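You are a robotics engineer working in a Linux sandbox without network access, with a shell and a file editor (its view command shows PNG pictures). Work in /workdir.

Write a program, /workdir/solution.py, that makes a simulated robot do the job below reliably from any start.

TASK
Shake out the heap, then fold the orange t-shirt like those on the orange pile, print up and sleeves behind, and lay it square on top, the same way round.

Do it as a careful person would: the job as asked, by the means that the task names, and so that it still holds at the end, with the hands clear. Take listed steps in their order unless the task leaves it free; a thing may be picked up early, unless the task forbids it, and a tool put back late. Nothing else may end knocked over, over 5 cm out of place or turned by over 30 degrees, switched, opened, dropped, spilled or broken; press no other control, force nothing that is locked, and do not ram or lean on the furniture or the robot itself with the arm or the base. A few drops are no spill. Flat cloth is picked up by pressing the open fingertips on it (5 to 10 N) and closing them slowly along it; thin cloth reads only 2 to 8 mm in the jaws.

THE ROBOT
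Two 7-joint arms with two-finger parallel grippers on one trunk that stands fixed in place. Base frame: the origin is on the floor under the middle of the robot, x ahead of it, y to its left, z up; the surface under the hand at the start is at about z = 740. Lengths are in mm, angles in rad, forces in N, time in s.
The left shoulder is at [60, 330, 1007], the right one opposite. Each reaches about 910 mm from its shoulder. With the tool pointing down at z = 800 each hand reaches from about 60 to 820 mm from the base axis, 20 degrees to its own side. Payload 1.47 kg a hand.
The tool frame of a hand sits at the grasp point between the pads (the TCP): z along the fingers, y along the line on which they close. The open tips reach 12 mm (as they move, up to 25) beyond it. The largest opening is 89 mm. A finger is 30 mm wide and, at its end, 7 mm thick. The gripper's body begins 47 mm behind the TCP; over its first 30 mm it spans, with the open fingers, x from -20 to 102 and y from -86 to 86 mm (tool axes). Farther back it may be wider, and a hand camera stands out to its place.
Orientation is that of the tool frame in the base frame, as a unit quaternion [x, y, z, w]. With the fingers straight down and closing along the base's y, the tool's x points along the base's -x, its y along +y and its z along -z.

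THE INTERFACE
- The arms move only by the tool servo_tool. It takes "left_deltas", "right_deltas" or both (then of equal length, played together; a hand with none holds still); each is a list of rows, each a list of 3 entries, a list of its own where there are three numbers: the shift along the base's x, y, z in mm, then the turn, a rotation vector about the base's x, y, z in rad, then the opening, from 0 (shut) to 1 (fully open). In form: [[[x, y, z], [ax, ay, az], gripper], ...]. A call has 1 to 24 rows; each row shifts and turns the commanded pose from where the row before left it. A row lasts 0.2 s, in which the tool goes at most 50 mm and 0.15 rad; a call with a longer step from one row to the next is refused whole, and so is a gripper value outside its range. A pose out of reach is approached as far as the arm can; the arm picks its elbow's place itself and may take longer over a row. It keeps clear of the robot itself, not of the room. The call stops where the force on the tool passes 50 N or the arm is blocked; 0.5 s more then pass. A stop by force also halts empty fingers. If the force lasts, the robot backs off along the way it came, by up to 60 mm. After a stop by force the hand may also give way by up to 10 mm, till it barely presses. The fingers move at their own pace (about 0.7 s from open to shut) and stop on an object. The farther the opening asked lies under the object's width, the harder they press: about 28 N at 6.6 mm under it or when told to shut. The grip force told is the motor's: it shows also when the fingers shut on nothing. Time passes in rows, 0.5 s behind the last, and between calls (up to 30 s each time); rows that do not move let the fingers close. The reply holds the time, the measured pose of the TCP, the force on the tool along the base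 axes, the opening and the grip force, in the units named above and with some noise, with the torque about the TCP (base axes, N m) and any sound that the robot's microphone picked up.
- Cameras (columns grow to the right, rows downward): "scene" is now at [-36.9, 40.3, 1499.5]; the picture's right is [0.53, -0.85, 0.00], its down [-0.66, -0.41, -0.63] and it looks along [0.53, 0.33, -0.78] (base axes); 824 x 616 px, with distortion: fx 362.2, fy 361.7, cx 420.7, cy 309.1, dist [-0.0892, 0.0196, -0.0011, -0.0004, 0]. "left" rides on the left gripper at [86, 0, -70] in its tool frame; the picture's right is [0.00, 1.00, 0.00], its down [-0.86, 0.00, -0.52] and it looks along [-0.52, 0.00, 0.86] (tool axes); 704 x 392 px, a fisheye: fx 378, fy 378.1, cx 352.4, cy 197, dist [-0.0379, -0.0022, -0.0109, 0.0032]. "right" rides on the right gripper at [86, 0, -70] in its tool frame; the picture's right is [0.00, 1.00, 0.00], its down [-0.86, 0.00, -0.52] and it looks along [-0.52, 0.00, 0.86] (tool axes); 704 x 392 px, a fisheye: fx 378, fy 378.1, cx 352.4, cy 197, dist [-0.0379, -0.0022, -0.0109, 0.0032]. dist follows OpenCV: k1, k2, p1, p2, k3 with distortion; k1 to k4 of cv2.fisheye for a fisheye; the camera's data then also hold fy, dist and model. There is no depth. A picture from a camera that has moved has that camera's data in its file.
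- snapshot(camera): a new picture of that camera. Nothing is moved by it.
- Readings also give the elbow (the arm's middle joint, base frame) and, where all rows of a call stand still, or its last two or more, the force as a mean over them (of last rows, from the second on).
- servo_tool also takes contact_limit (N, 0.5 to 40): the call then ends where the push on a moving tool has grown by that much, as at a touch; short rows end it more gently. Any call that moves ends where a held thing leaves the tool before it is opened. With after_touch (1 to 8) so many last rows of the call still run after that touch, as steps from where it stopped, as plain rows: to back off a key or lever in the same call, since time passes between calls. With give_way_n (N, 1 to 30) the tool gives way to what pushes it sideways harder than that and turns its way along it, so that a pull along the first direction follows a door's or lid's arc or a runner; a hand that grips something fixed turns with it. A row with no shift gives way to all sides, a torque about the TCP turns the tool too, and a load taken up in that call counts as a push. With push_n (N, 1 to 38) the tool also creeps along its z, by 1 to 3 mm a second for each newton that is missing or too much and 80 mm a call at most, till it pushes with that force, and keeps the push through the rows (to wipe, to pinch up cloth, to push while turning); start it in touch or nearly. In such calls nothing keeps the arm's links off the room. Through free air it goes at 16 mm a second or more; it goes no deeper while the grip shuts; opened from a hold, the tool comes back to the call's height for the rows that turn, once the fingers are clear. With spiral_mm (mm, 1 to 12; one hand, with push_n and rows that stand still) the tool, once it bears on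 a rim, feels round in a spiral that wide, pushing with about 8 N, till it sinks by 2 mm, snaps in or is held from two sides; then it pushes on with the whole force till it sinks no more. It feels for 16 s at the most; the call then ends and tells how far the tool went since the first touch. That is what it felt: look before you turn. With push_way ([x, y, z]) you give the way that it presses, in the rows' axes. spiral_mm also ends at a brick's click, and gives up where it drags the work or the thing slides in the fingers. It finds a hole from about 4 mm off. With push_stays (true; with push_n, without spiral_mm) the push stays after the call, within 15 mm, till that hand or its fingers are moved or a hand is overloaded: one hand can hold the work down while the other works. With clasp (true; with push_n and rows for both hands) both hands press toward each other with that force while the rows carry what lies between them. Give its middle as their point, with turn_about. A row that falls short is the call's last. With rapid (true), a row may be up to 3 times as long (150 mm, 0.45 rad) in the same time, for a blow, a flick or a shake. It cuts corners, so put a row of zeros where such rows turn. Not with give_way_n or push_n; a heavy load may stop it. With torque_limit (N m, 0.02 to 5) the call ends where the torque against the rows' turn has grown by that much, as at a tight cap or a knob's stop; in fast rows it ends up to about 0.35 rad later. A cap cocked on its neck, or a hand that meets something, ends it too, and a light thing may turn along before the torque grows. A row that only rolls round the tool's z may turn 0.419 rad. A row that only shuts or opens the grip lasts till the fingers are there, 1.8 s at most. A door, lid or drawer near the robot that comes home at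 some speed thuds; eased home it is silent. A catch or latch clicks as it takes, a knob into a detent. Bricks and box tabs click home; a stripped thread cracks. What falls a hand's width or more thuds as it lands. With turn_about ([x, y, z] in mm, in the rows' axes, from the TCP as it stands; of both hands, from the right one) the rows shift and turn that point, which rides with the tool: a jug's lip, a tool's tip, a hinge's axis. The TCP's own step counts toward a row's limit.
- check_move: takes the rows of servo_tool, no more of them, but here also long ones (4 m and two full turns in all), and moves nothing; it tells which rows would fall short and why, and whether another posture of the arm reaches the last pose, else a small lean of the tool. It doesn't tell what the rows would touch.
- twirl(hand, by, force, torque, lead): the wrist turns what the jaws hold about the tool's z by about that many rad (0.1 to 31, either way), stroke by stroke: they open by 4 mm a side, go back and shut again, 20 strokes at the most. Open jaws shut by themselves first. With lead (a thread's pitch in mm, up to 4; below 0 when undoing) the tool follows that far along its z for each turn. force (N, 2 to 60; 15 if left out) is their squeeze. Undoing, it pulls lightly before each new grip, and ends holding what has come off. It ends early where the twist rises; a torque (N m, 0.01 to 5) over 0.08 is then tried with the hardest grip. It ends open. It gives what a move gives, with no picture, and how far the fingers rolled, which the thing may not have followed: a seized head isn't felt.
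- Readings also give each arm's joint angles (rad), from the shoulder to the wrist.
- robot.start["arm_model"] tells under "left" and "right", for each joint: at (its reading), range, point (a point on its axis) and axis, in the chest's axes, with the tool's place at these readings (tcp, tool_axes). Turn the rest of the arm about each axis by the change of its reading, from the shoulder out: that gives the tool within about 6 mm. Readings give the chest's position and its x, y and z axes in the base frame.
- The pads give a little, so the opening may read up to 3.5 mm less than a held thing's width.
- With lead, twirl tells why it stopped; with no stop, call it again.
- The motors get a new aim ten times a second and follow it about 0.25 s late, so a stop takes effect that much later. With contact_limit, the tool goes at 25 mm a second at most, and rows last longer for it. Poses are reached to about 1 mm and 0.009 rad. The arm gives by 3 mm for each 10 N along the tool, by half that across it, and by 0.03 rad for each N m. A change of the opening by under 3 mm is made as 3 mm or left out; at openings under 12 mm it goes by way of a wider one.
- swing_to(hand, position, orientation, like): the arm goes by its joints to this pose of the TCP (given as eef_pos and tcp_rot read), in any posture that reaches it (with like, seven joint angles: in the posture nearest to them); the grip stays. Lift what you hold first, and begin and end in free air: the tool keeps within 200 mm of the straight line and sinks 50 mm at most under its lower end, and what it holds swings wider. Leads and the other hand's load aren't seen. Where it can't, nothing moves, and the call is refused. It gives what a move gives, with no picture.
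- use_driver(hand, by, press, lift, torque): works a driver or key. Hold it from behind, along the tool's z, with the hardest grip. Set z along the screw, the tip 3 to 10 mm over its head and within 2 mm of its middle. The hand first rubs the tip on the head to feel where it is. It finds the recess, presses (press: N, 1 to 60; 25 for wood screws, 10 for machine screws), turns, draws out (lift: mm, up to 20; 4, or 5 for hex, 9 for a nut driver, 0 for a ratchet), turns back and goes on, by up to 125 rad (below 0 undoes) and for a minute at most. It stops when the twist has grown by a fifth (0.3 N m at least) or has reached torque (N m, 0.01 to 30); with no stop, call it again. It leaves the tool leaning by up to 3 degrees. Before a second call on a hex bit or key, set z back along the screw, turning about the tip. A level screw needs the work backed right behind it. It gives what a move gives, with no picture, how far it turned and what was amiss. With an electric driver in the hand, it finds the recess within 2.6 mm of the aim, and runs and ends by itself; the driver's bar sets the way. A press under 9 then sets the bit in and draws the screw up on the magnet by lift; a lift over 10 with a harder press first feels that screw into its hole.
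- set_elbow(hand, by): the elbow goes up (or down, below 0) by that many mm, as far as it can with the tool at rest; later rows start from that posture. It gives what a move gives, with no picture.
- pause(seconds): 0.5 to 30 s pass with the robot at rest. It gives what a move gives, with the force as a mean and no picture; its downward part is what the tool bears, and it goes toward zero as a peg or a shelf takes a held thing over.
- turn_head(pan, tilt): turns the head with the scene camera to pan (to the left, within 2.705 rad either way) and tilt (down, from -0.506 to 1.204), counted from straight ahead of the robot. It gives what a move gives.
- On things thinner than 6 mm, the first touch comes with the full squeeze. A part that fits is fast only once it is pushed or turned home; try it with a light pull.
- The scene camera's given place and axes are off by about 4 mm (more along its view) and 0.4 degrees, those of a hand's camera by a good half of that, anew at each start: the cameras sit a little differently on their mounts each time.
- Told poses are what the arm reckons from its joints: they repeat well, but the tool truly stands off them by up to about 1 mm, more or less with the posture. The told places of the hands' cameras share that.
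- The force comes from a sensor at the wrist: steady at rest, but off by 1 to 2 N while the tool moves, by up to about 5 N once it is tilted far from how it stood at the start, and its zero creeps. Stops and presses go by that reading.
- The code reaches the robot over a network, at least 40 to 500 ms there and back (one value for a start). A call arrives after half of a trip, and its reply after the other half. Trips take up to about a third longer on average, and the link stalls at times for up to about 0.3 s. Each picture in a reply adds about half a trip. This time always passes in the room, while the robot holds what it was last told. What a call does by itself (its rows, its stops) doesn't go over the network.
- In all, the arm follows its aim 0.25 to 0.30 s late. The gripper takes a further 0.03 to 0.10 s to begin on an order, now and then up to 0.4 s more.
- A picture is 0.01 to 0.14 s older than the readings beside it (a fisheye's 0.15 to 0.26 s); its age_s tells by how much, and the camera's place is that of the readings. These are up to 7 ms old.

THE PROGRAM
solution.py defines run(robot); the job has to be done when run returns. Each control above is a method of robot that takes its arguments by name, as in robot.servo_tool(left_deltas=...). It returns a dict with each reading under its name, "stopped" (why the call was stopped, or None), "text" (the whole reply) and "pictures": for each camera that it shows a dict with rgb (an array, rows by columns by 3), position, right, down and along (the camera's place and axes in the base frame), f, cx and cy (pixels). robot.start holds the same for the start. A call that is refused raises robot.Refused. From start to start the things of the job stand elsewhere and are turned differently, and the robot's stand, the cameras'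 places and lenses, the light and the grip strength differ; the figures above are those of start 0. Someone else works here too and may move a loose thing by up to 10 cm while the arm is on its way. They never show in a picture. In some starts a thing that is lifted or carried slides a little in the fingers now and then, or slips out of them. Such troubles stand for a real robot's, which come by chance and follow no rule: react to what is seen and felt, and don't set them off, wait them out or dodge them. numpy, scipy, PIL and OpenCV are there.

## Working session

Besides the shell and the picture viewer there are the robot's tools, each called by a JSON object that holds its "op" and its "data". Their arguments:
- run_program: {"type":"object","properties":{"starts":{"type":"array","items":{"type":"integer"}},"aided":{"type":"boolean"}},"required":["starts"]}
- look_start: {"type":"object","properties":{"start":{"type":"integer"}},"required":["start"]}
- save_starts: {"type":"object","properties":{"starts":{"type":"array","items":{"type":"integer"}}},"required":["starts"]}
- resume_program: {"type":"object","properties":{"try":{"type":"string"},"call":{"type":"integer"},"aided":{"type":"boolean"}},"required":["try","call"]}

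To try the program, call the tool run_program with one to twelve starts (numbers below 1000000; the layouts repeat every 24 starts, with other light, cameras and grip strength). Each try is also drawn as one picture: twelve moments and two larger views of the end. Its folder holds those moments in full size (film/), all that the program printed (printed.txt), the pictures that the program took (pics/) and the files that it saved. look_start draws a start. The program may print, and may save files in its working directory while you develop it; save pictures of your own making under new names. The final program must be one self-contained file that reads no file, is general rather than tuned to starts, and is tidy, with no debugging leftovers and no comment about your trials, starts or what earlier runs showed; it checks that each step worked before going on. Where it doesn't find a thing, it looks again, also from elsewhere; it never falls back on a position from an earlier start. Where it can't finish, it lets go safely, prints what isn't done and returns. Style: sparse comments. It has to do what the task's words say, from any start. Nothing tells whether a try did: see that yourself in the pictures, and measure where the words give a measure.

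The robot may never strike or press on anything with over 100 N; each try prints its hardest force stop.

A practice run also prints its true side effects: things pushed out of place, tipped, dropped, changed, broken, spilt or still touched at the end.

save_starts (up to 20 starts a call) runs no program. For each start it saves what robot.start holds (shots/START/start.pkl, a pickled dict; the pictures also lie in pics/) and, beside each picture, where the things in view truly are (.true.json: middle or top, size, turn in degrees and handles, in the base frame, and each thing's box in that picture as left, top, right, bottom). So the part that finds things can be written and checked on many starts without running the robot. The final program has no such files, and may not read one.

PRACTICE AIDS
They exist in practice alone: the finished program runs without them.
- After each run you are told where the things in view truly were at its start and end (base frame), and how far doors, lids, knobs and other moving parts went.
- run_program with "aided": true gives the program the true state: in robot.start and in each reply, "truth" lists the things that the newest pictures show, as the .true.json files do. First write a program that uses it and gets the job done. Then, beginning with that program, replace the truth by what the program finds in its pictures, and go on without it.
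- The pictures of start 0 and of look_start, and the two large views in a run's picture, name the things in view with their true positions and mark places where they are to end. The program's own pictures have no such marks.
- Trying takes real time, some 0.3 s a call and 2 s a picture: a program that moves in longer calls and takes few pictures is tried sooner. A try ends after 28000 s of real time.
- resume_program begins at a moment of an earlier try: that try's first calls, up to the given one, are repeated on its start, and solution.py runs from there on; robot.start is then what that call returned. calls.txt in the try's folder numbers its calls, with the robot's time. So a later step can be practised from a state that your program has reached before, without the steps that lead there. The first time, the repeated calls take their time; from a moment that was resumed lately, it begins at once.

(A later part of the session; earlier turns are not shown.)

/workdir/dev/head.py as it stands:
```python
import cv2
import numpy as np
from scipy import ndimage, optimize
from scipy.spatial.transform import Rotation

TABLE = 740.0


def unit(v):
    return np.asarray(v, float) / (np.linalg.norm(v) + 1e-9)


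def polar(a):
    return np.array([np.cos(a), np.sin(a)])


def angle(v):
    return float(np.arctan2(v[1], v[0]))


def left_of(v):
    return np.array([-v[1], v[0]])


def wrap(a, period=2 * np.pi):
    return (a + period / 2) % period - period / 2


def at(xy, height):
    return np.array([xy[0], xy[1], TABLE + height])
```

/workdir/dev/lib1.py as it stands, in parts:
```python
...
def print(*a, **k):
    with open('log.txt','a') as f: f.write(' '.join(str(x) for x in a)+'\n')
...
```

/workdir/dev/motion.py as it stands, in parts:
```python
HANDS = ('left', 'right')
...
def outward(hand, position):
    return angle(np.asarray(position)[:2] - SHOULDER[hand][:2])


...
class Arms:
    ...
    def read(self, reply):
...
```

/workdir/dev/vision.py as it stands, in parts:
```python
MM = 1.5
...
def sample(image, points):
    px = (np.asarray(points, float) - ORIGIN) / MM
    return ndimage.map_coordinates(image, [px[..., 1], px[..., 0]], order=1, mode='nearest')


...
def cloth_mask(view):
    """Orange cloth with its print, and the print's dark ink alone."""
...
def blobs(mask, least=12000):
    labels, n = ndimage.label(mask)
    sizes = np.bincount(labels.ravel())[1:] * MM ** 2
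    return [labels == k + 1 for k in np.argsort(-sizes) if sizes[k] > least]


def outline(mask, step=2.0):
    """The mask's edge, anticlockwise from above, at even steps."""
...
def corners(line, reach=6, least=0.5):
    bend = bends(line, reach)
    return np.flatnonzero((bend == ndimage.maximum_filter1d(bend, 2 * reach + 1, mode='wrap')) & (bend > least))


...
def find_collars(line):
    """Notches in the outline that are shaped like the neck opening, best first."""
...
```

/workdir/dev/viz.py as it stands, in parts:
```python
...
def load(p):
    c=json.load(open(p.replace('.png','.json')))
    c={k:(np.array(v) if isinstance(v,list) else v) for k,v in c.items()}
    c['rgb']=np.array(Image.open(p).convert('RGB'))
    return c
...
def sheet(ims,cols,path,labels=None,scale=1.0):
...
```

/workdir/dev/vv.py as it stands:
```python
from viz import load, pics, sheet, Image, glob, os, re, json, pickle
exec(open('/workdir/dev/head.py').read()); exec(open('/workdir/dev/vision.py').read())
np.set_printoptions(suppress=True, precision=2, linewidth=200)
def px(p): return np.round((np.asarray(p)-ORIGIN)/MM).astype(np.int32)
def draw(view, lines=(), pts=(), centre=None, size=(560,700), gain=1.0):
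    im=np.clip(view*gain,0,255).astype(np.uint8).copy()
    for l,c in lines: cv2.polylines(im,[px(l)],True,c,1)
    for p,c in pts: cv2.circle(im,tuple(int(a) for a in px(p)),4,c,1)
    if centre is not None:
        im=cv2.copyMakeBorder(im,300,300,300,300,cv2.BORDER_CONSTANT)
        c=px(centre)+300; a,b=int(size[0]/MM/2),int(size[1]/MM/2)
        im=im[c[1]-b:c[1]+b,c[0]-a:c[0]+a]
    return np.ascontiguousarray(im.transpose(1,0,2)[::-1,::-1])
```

```bash
cd /workdir/runs; for s in 0 1 2 7 3 8 12 15; do echo "== $s"; cut -c1-170 008_start$s/log.txt | head -24; done
```

```text
== 0
7/15 view 1
7/16 survey 194 724 138 783
33/58 view 2
33/58 truth heap [[438 438 742] [438 389 741] [345 344 741] [512 424 741]] [420 288 744] 0.2 846
37/63 TROUBLE the cloth is out of reach
== 1
7/16 view 1
7/16 survey 194 718 122 786
34/53 view 2
34/53 truth heap [[422 322 742] [421 371 741] [515 416 741] [348 337 741]] [440 473 744] 0.2 846
39/58 TROUBLE the cloth is out of reach
== 2
6/14 view 1
6/14 survey 382 772 -330 958
27/47 view 2
27/47 truth heap [[472 372 742] [472 421 741] [565 466 741] [398 386 741]] [490 522 744] 0.2 846
31/51 TROUBLE the cloth is out of reach
== 7
6/16 view 1
6/16 survey 248 771 142 837
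30/49 view 2
== 3
4/10 view 1
4/10 survey 345 802 30 740
27/163 view 2
27/163 truth heap [[557 489 750] [522 578 745] [495 491 741] [499 393 745]] [462 448 750] 0.27 792
49/348 view 3
49/348 truth hang [[511 336 785] [576 198 744] [529 205 755] [533 659 755]] [443 433 742] 0.45 788
49/348 collar 98.6 11.1 1.14 [[0.397 96] [0.587 96]]
65/444 diagonal 453 [-0.1 -0.6 -0.3]
75/493 view 4
75/494 truth diagonal [[635 235 753] [710 61 744] [401 193 749] [723 549 754]] [493 440 742] 0.82 770
75/494 collar 107 11.6 0.479 [[0.408 96] [0.464 96]]
75/494 face 0.00956 0 False
88/579 plan [23.5 [365. 280.] [1. 0.]]
92/618 shoulders 252 [ 0.  -0.9  0.6] True
97/647 miss 1.83
103/668 view 5
103/668 truth shoulders [[780 407 744] [772 115 749] [466 61 748] [474 488 751]] [368 266 742] 0.9 772
== 8
4/9 view 1
4/10 survey 249 784 30 738
26/163 view 2
26/163 truth heap [[466 487 760] [427 569 751] [399 474 741] [389 400 745]] [370 450 748] 0.25 787
26/163 collar 86.2 7.08 1.81 [[1.21 0] [0.689 24]]
53/386 view 3
53/386 truth hang [[373 344 759] [481 214 750] [433 223 742] [430 648 755]] [336 436 742] 0.46 782
53/386 collar 98.1 8.93 0.598 [[0.422 96] [0.457 96]]
71/501 diagonal 439 [ 0.2 -0.8 -0.3]
81/566 view 4
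81/566 truth diagonal [[480 257 758] [618 59 749] [308 191 745] [628 532 757]] [401 435 742] 0.76 769
81/566 collar 105 11.7 0.557 [[0.451 96] [0.477 96]]
81/566 face 0.0132 0 False
93/639 plan [41 [289. 290.] [1. 0.]]
99/682 shoulders 252 [ 1.1 -1.7 -2. ] True
103/711 miss 1.39
109/729 view 5
109/729 truth shoulders [[697 394 742] [687 136 743] [414 92 769] [403 493 753]] [291 279 742] 0.86 775
== 12
4/10 view 1
4/10 survey 297 802 49.5 788
27/141 view 2
27/142 truth heap [[453 506 758] [493 588 769] [544 436 756] [506 475 741]] [560 489 747] 0.24 807
52/338 view 3
52/338 truth hang [[633 214 742] [480 398 742] [477 666 746] [447 222 743]] [444 446 742] 0.52 782
70/431 diagonal 461 [ 0.5 -1.  -0.7]
82/498 view 4
82/498 truth diagonal [[665 78 742] [521 306 748] [683 566 748] [358 230 748]] [455 470 742] 0.73 760
82/498 collar 102 11 0.755 [[0.417 96] [0.374 96]]
82/498 face 0.0621 3298 True
96/571 plan [35.1 [747.  329.5] [-1.  0.]]
100/604 shoulders 249 [ 0.1 -1.4 -0.8] False
105/642 miss 1.51
112/666 view 5
112/666 truth shoulders [[361 153 743] [349 441 742] [654 540 749] [624 211 759]] [670 326 748] 0.82 784
== 15
4/9 view 1
4/9 survey 291 800 126 786
25/138 view 2
25/138 truth heap [[442 601 743] [483 673 769] [501 507 754] [513 529 741]] [548 550 751] 0.24 796
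50/360 view 3
50/361 truth hang [[578 287 743] [476 486 741] [476 746 745] [420 313 749]] [405 528 749] 0.48 791
66/453 diagonal 455 [-0.1 -0.3  0.2]
76/507 view 4
76/507 truth diagonal [[667 171 741] [499 370 741] [677 636 751] [361 300 750]] [449 545 742] 0.71 765
76/507 collar 103 8.69 0.669 [[0.427 96] [0.364 96]]
76/507 face 0.0891 3400 True
89/581 plan [29.1 [751. 336.] [-0.99  0.13]]
94/613 shoulders 250 [-0.1 -0.6  0.2] False
98/647 miss 1.33
105/668 view 5
105/668 truth shoulders [[344 209 744] [369 493 745] [645 507 761] [616 168 748]] [735 348 762] 0.86 769
```

```bash
cd /workdir/dev; cat > vs.py <<'E'
import sys
from vv import *
def views(run, starts, idx, out='/tmp/v.png', cols=4, size=(700,1000), centre=(520,330), scale=0.6):
    ims=[];labels=[]
    for s in starts:
        fs=sorted(glob.glob(f'/workdir/runs/{run}_start{s}/view*.png'))
        for i in (idx if idx is not None else range(len(fs))):
            if -len(fs)<=i<len(fs):
                ims.append(draw(np.array(Image.open(fs[i])).astype(np.float32),centre=centre,size=size)); labels.append(f'{s}:{os.path.basename(fs[i])[4:-4]}')
    sheet(ims,cols,out,labels,scale)
if __name__=='__main__':
    a=sys.argv
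    views(a[1],a[2].split(','),None if a[3]=='all' else [int(k) for k in a[3].split(',')],cols=int(a[4]) if len(a)>4 else 4,scale=float(a[5]) if len(a)>5 else 0.6)
E
python3 vs.py 008 0,1,2,7,3,8,12,15 0 4 0.55
```

```text
(no output)
```

View /tmp/v.png

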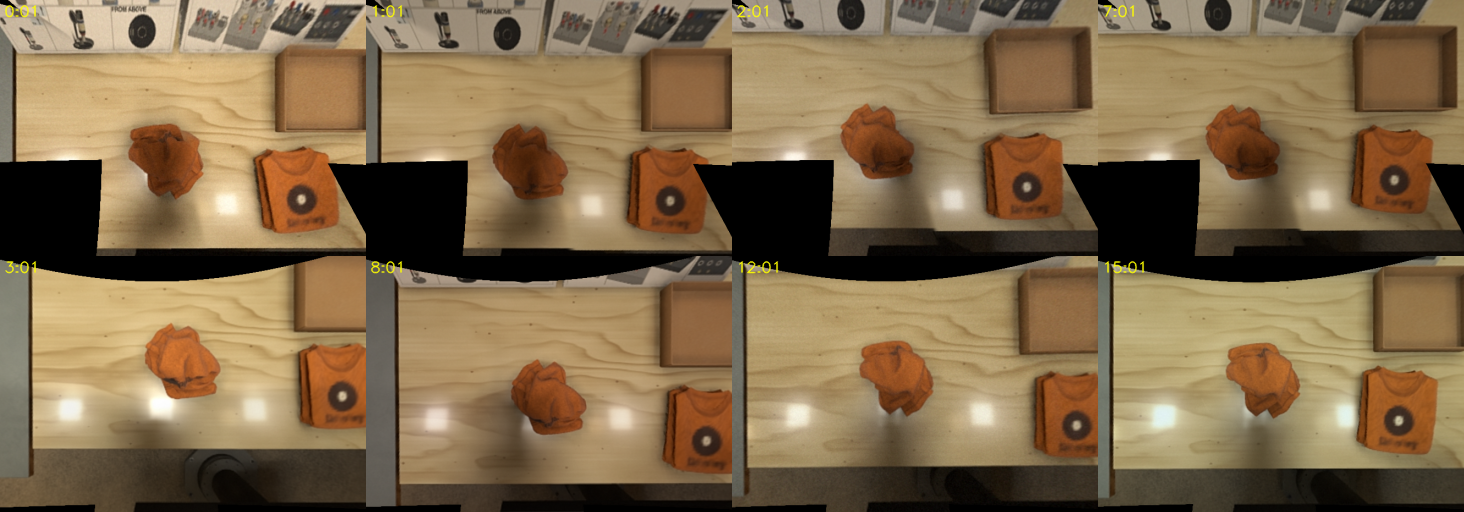

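```bash
cd /workdir/runs; cut -c1-200 008_start0/calls.log | head -14; head -8 008_start0/calls.txt | cut -c1-300; cd ../dev; python3 - <<'E'
import pickle,numpy as np
exec(open('head.py').read()); exec(open('motion.py').read())
for s in range(24):
    st=pickle.load(open(f'/workdir/shots/{s}/start.pkl','rb'))
    print(s,[ (np.round(st[h+'_eef_pos']).astype(int).tolist(), round(outward(h,st[h+'_eef_pos']),2), st[h+'_joint angles'][6], st[h+'_joint angles'][0]) for h in HANDS])
E
```

```text
0.0 0 | l [ 360  538 1097] F [0.0, 0.0, 0.0] w 88.9 g 0.0 | r [ 462   19 1049] F [0.0, 0.0, 0.0] w 88.9 g 0.0 
2.8 3 | l [ 435  400 1196] F [0.6, 0.3, 0.1] w 88.9 g 0.0 | r [ 300 -201 1050] F [0.2, 0.1, 0.1] w 39.8 g 0.0 
6.9 12 | l [ 410  400 1209] F [0.4, 0.0, 0.0] w 88.9 g 0.0 | r [ 300 -200 1050] F [-0.1, 0.0, 0.1] w 39.8 g 0.1 
8.8 17 | l [ 410  400 1209] F [0.2, 0.0, 0.1] w 88.9 g 0.1 | r [ 300 -200 1050] F [0.0, 0.0, 0.1] w 39.8 g 0.1 
10.4 19 | l [ 410  400 1209] F [0.3, 0.0, 0.1] w 71.0 g 0.1 | r [ 300 -200 1050] F [-0.1, 0.0, 0.1] w 39.8 g 0.0 
11.5 20 | l [ 410  400 1209] F [0.2, 0.0, 0.0] w 53.8 g 0.0 | r [ 300 -200 1050] F [-0.1, 0.0, 0.1] w 39.8 g 0.1 
12.6 21 | l [ 410  400 1209] F [0.3, 0.1, 0.1] w 44.1 g 0.0 | r [ 300 -200 1050] F [-0.1, 0.1, 0.1] w 39.8 g 0.1 
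14.3 23 | l [ 410  400 1209] F [0.4, 0.0, 0.1] w 26.9 g 0.1 | r [ 300 -200 1050] F [-0.1, 0.1, 0.1] w 39.8 g 0.0 
15.9 25 | l [ 410  400 1209] F [0.3, -0.1, 0.1] w 10.1 g 0.0 | r [ 300 -200 1050] F [-0.1, 0.0, 0.1] w 39.8 g 0.0 
17.0 27 | l [ 410  400 1209] F [0.2, 0.1, 0.0] w 0.0 g 22.1 | r [ 300 -200 1050] F [-0.1, 0.0, 0.1] w 39.8 g 0.1 
18.1 29 | l [ 410  400 1209] F [0.4, -0.2, 0.1] w 0.0 g 22.7 | r [ 300 -200 1050] F [-0.2, -0.1, 0.1] w 39.8 g 0.0 
19.2 31 | l [ 410  400 1209] F [0.3, 0.0, 0.1] w 0.0 g 22.5 | r [ 300 -200 1050] F [-0.1, -0.1, 0.1] w 39.8 g 0.0 
21.7 34 | l [ 409  400 1208] F [0.3, 0.0, 0.1] w 0.0 g 22.1 | r [ 300 -200 1050] F [0.1, -0.2, 0.0] w 39.8 g 0.0 
22.8 36 | l [ 409  400 1208] F [0.1, 0.0, 0.3] w 0.0 g 21.8 | r [ 300 -200 1050] F [0.0, -0.3, 0.2] w 39.8 g 0.1 
1 2.8 s servo_tool
2 3.1 s snapshot
3 6.9 s servo_tool
4 7.2 s snapshot
5 8.8 s servo_tool
6 10.4 s servo_tool
7 11.5 s servo_tool
8 12.6 s servo_tool
0 [([360, 538, 1097], 0.61, 2.438, -0.934), ([462, 19, 1049], 0.72, -2.403, 0.557)]
1 [([392, 433, 1080], 0.3, 2.676, -0.77), ([389, 47, 1104], 0.85, -2.285, 0.775)]
2 [([400, 500, 1085], 0.46, 2.452, -1.229), ([462, 28, 1058], 0.73, -2.393, 0.599)]
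3 [([434, 471, 1043], 0.36, 2.501, -1.349), ([390, 32, 1087], 0.83, -2.309, 0.756)]
4 [([358, 552, 1113], 0.64, 2.426, -0.92), ([462, 30, 1022], 0.73, -2.386, 0.592)]
5 [([364, 528, 1090], 0.58, 2.466, -0.904), ([386, 63, 1105], 0.88, -2.257, 0.806)]
6 [([406, 496, 1089], 0.45, 2.478, -1.211), ([389, 42, 1059], 0.85, -2.292, 0.754)]
7 [([414, 516, 1018], 0.48, 2.557, -0.944), ([390, 37, 1087], 0.84, -2.3, 0.761)]
8 [([395, 463, 1083], 0.38, 2.642, -0.764), ([385, 78, 1070], 0.9, -2.236, 0.826)]
9 [([410, 492, 1101], 0.43, 2.51, -1.169), ([387, 64, 1100], 0.88, -2.257, 0.815)]
10 [([401, 500, 1080], 0.46, 2.419, -1.332), ([463, 5, 1020], 0.69, -2.421, 0.475)]
11 [([420, 439, 1084], 0.29, 2.513, -1.286), ([387, 58, 1103], 0.87, -2.267, 0.796)]
12 [([366, 500, 1112], 0.51, 2.506, -0.901), ([391, 26, 1096], 0.82, -2.318, 0.735)]
13 [([347, 526, 1113], 0.6, 2.44, -0.911), ([462, 18, 1059], 0.71, -2.414, 0.627)]
14 [([378, 538, 1113], 0.58, 2.485, -0.88), ([384, 78, 1105], 0.9, -2.236, 0.836)]
15 [([350, 483, 1106], 0.49, 2.365, -1.196), ([463, 11, 1090], 0.7, -2.416, 0.541)]
16 [([424, 454, 1086], 0.33, 2.759, -0.552), ([460, 51, 1027], 0.76, -2.363, 0.675)]
17 [([349, 403, 1109], 0.25, 2.634, -0.805), ([455, 85, 1038], 0.81, -2.307, 0.724)]
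18 [([402, 528, 1041], 0.52, 2.613, -0.546), ([385, 71, 1113], 0.89, -2.244, 0.836)]
19 [([381, 471, 1060], 0.41, 2.641, -0.663), ([463, 1, 1028], 0.69, -2.428, 0.473)]
20 [([344, 508, 1021], 0.56, 2.463, -0.862), ([457, 72, 1011], 0.79, -2.332, 0.716)]
21 [([326, 439, 1022], 0.39, 2.595, -0.698), ([389, 39, 1049], 0.84, -2.297, 0.768)]
22 [([303, 426, 1009], 0.38, 2.449, -0.911), ([454, 91, 1045], 0.82, -2.304, 0.75)]
23 [([431, 485, 1019], 0.4, 2.663, -0.764), ([518, 20, 1027], 0.65, -2.416, 0.389)]
```

```bash
cd /workdir/dev; python3 vs.py 008 3,8,12,15 1,2,3,4 4 0.6
```

```text
(no output)
```

View /tmp/v.png

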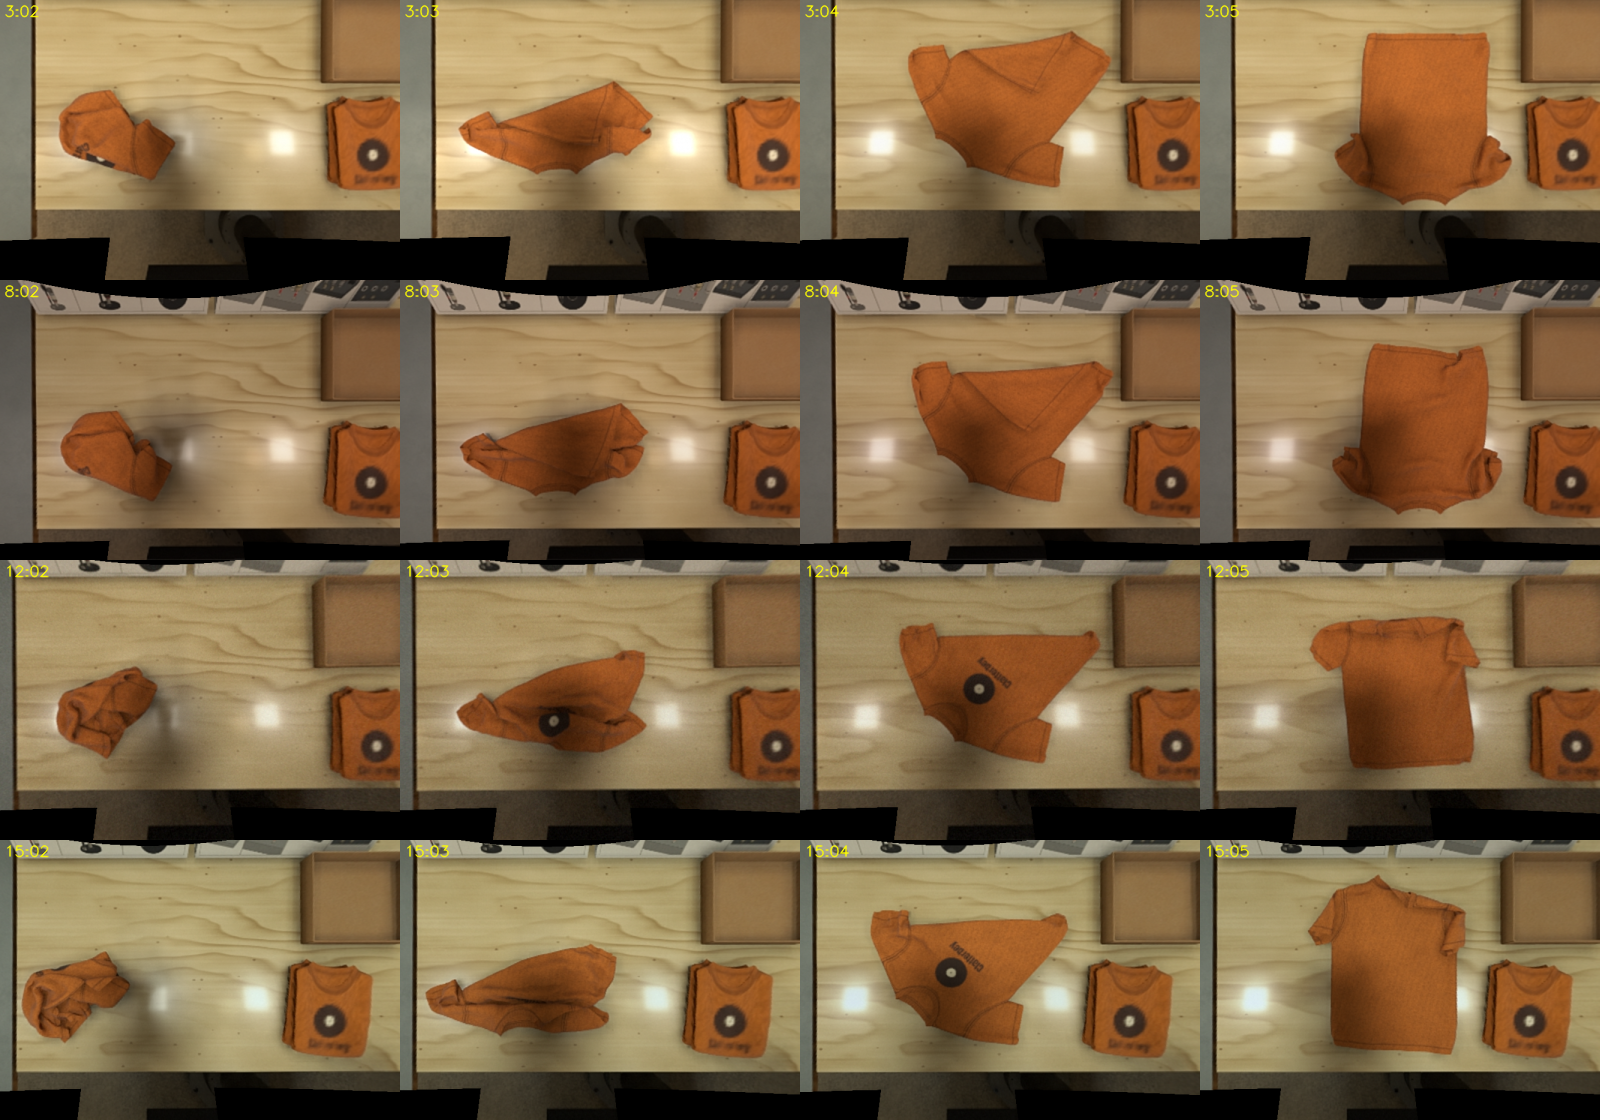

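```bash
cd /workdir/runs; for s in 0 1 2 6 7 9 10 11 3 8 12 15; do echo $s $(sed -n 2,3p 008_start$s/calls.log | cut -c1-32); done; cat 008_start0/pics/*left.json | head -c 1500; ls 008_start0/pics 008_start0/film; cd ../dev; python3 - <<'E'
import pickle,numpy as np
st=pickle.load(open(f'/workdir/shots/0/start.pkl','rb'))
print(st['arm_model']['left'])
E
```

```text
0 2.8 3 | l [ 435 400 1196] F [0. 6.9 12 | l [ 410 400 1209] F [0
1 2.8 4 | l [ 434 399 1195] F [0. 6.9 13 | l [ 409 400 1209] F [0
2 2.6 3 | l [ 434 400 1195] F [0. 6.1 11 | l [ 410 400 1209] F [0
6 2.7 3 | l [ 435 400 1195] F [0. 6.7 11 | l [ 410 400 1209] F [0
7 2.6 3 | l [ 434 400 1195] F [-0 6.3 13 | l [ 410 400 1208] F [-
9 2.6 3 | l [ 435 400 1195] F [-0 6.3 12 | l [ 410 399 1209] F [0
10 2.8 4 | l [ 434 400 1195] F [-0 6.5 12 | l [ 411 399 1210] F [0
11 2.8 4 | l [ 434 400 1196] F [-0 6.9 12 | l [ 410 399 1209] F [-
3 2.8 3 | l [ 435 400 1195] F [-0 4.3 7 | l [ 397 400 1218] F [-0
8 2.7 4 | l [ 435 400 1195] F [1. 4.2 7 | l [ 396 400 1217] F [0.
12 2.8 4 | l [ 434 399 1196] F [-0 4.5 7 | l [ 397 400 1217] F [0.
15 2.6 3 | l [ 434 400 1194] F [-0 3.9 6 | l [ 396 400 1218] F [0.
{"position": [274.5, 537.4, 1166.5], "right": [-0.0006, 1.0, 0.0004], "down": [0.8569, 0.0004, 0.5155], "along": [0.5155, 0.0007, -0.8569], "f": 378.0, "cx": 352.4, "cy": 197.0, "fy": 378.1, "dist": [-0.0379, -0.0022, -0.0109, 0.0032], "model": "fisheye", "age_s": 0.199}{"position": [470.2, 399.7, 1299.6], "right": [-0.0014, -1.0, -0.0], "down": [-0.9999, 0.0014, -0.0152], "along": [0.0152, 0.0, -0.9999], "f": 378.0, "cx": 352.4, "cy": 197.0, "fy": 378.1, "dist": [-0.0379, -0.0022, -0.0109, 0.0032], "model": "fisheye", "age_s": 0.2}{"position": [339.7, 467.9, 1259.7], "right": [0.7582, 0.6097, 0.2312], "down": [0.3473, -0.6776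, 0.6482], "along": [0.5518, -0.4112, -0.7255], "f": 378.0, "cx": 352.4, "cy": 197.0, "fy": 378.1, "dist": [-0.0379, -0.0022, -0.0109, 0.0032], "model": "fisheye", "age_s": 0.211}{"position": [339.2, 468.8, 1261.3], "right": [0.7583, 0.6097, 0.2312], "down": [0.3471, -0.6776, 0.6484], "along": [0.5519, -0.4115, -0.7253], "f": 378.0, "cx": 352.4, "cy": 197.0, "fy": 378.1, "dist": [-0.0379, -0.0022, -0.0109, 0.0032], "model": "fisheye", "age_s": 0.208}{"position": [339.2, 468.8, 1261.3], "right": [0.7583, 0.6097, 0.2311], "down": [0.3471, -0.6776, 0.6484], "along": [0.5519, -0.4115, -0.7253], "f": 378.0, "cx": 352.4, "cy": 197.0, "fy": 378.1, "dist": [-0.0379, -0.0022, -0.0109, 0.0032], "model": "fisheye", "age_s": 0.212}008_start0/film:
00_0s.png
01_7s.png
02_7s.png
03_13s.png
04_18s.png
05_18s.png
06_24s.png
07_24s.png
08_30s.png
09_35s.png
10_35s.png
11_37s.png

008_start0/pics:
000_left.json
000_left.png
000_right.json
000_right.png
000_scene.json
000_scene.png
002_left.json
002_left.png
005_left.json
005_left.png
028_left.json
028_left.png
030_left.json
030_left.png
{'at': [-0.93462, -0.3941, 0.25761, 2.04081, 0.09826, 1.48388, 2.43822], 'range': [[-3.05433, 3.05433], [-2.02458, 2.05949], [-3.05433, 3.05433], [-0.05236, 3.15905], [-3.05433, 3.05433], [-1.65806, 3.10669], [-3.05433, 3.05433]], 'point': [[60.0, 330.0, 0.0], [60.0, 330.0, 0.0], [-6.9, 239.5, 270.5], [31.8, 269.2, 290.0], [301.8, 488.8, 337.0], [301.8, 488.8, 337.0], [359.7, 538.0, 240.0]], 'axis': [[0.0, 0.0, -1.0], [-0.8044, 0.5942, 0.0], [0.2282, 0.3089, -0.9233], [-0.638, 0.7638, 0.0979], [-0.759, -0.6452, 0.0872], [-0.6476, 0.762, 0.0002], [0.0004, 0.0, 1.0]], 'slides': [False, False, False, False, False, False, False], 'tcp': [359.6, 538.0, 90.2], 'tool_axes': [[-1.0, -0.0011, 0.0004], [-0.0011, 1.0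, 0.0], [-0.0004, 0.0, -1.0]]}
```

View /workdir/runs/008_start0/film.png

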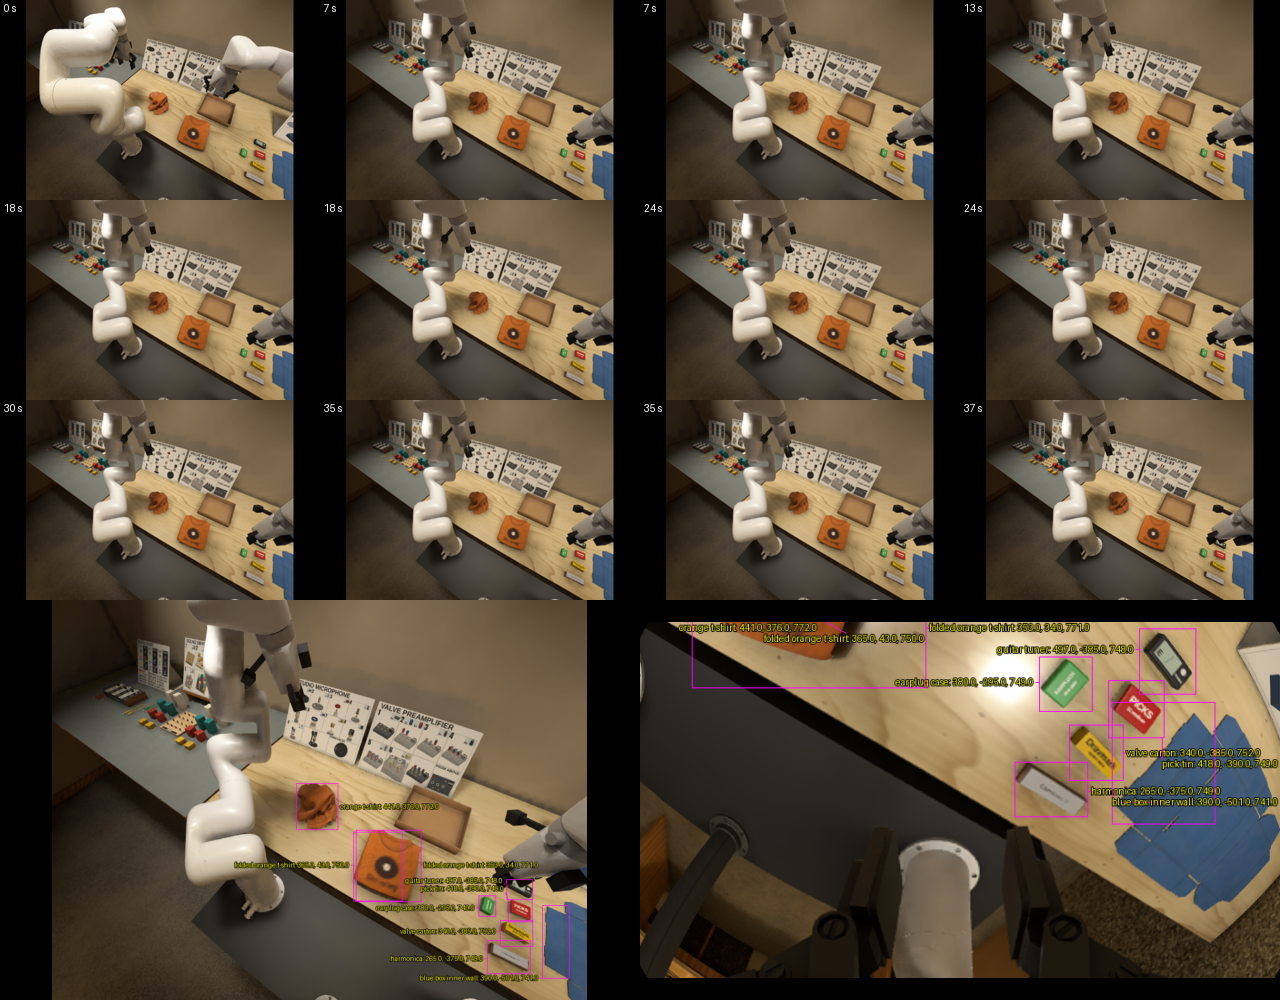

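```bash
cd /workdir/dev; python3 - <<'E'
from vv import *
ims=[]
for s,n,c in ((3,5,(570,270)),(12,4,(510,330))):
    v=np.array(Image.open(f'/workdir/runs/008_start{s}/view0{n}.png')).astype(np.float32)
    cloth,ink=cloth_mask(v); b=blobs(cloth)[0]; line=outline(b)
    col=find_collars(line)[0]
    print(s,col['width'],col['dip'],b.sum()*MM*MM)
    for k in corners(line,6,0.35): print('  +',col['frame']@(line[k]-col['middle']))
    for k in corners(line[::-1],6,0.35): print('  -',col['frame']@(line[::-1][k]-col['middle']))
    U,V=np.meshgrid(np.arange(-280,280,0.8),np.arange(-40,460,0.8))
    P=col['middle']+np.stack([U,V],-1)@col['frame']
    im=np.stack([sample(v[...,k],P) for k in range(3)],-1)
    im=np.clip(im*1.25,0,255).astype(np.uint8)
    for g in range(-250,280,50): im[::4,int((g+280)/0.8)]=(0,255,255)
    for g in range(0,460,50): im[int((g+40)/0.8),::4]=(0,255,255)
    ims.append(im)
sheet(ims,2,'/tmp/v.png')
E
```

```text
3 106.40592672610006 12.710791674371798 136928.25
  + [213.79 117.35]
  + [187.12 152.78]
  + [161.73 398.44]
  + [149.95 427.15]
  + [-138.57  421.86]
  + [-180.45  174.62]
  + [-221.15  127.56]
  + [-53.2   0. ]
  + [53.2  0. ]
  - [-177.69  161.19]
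  - [-159.81  177.57]
  - [-114.3   424.13]
  - [155.47 174.29]
  - [185.9  139.16]
12 101.78530842990563 10.980162864455947 106834.5
  + [128.29 428.04]
  + [-184.65  181.95]
  + [-223.71  140.37]
  + [-230.82  120.12]
  + [-50.89  -0.  ]
  + [50.89 -0.  ]
  + [250.38 103.13]
  + [205.05 183.61]
  + [166.89 415.06]
  - [166.92 176.96]
  - [-196.84  164.26]
  - [-154.84  166.63]
  - [116.3  401.22]
```

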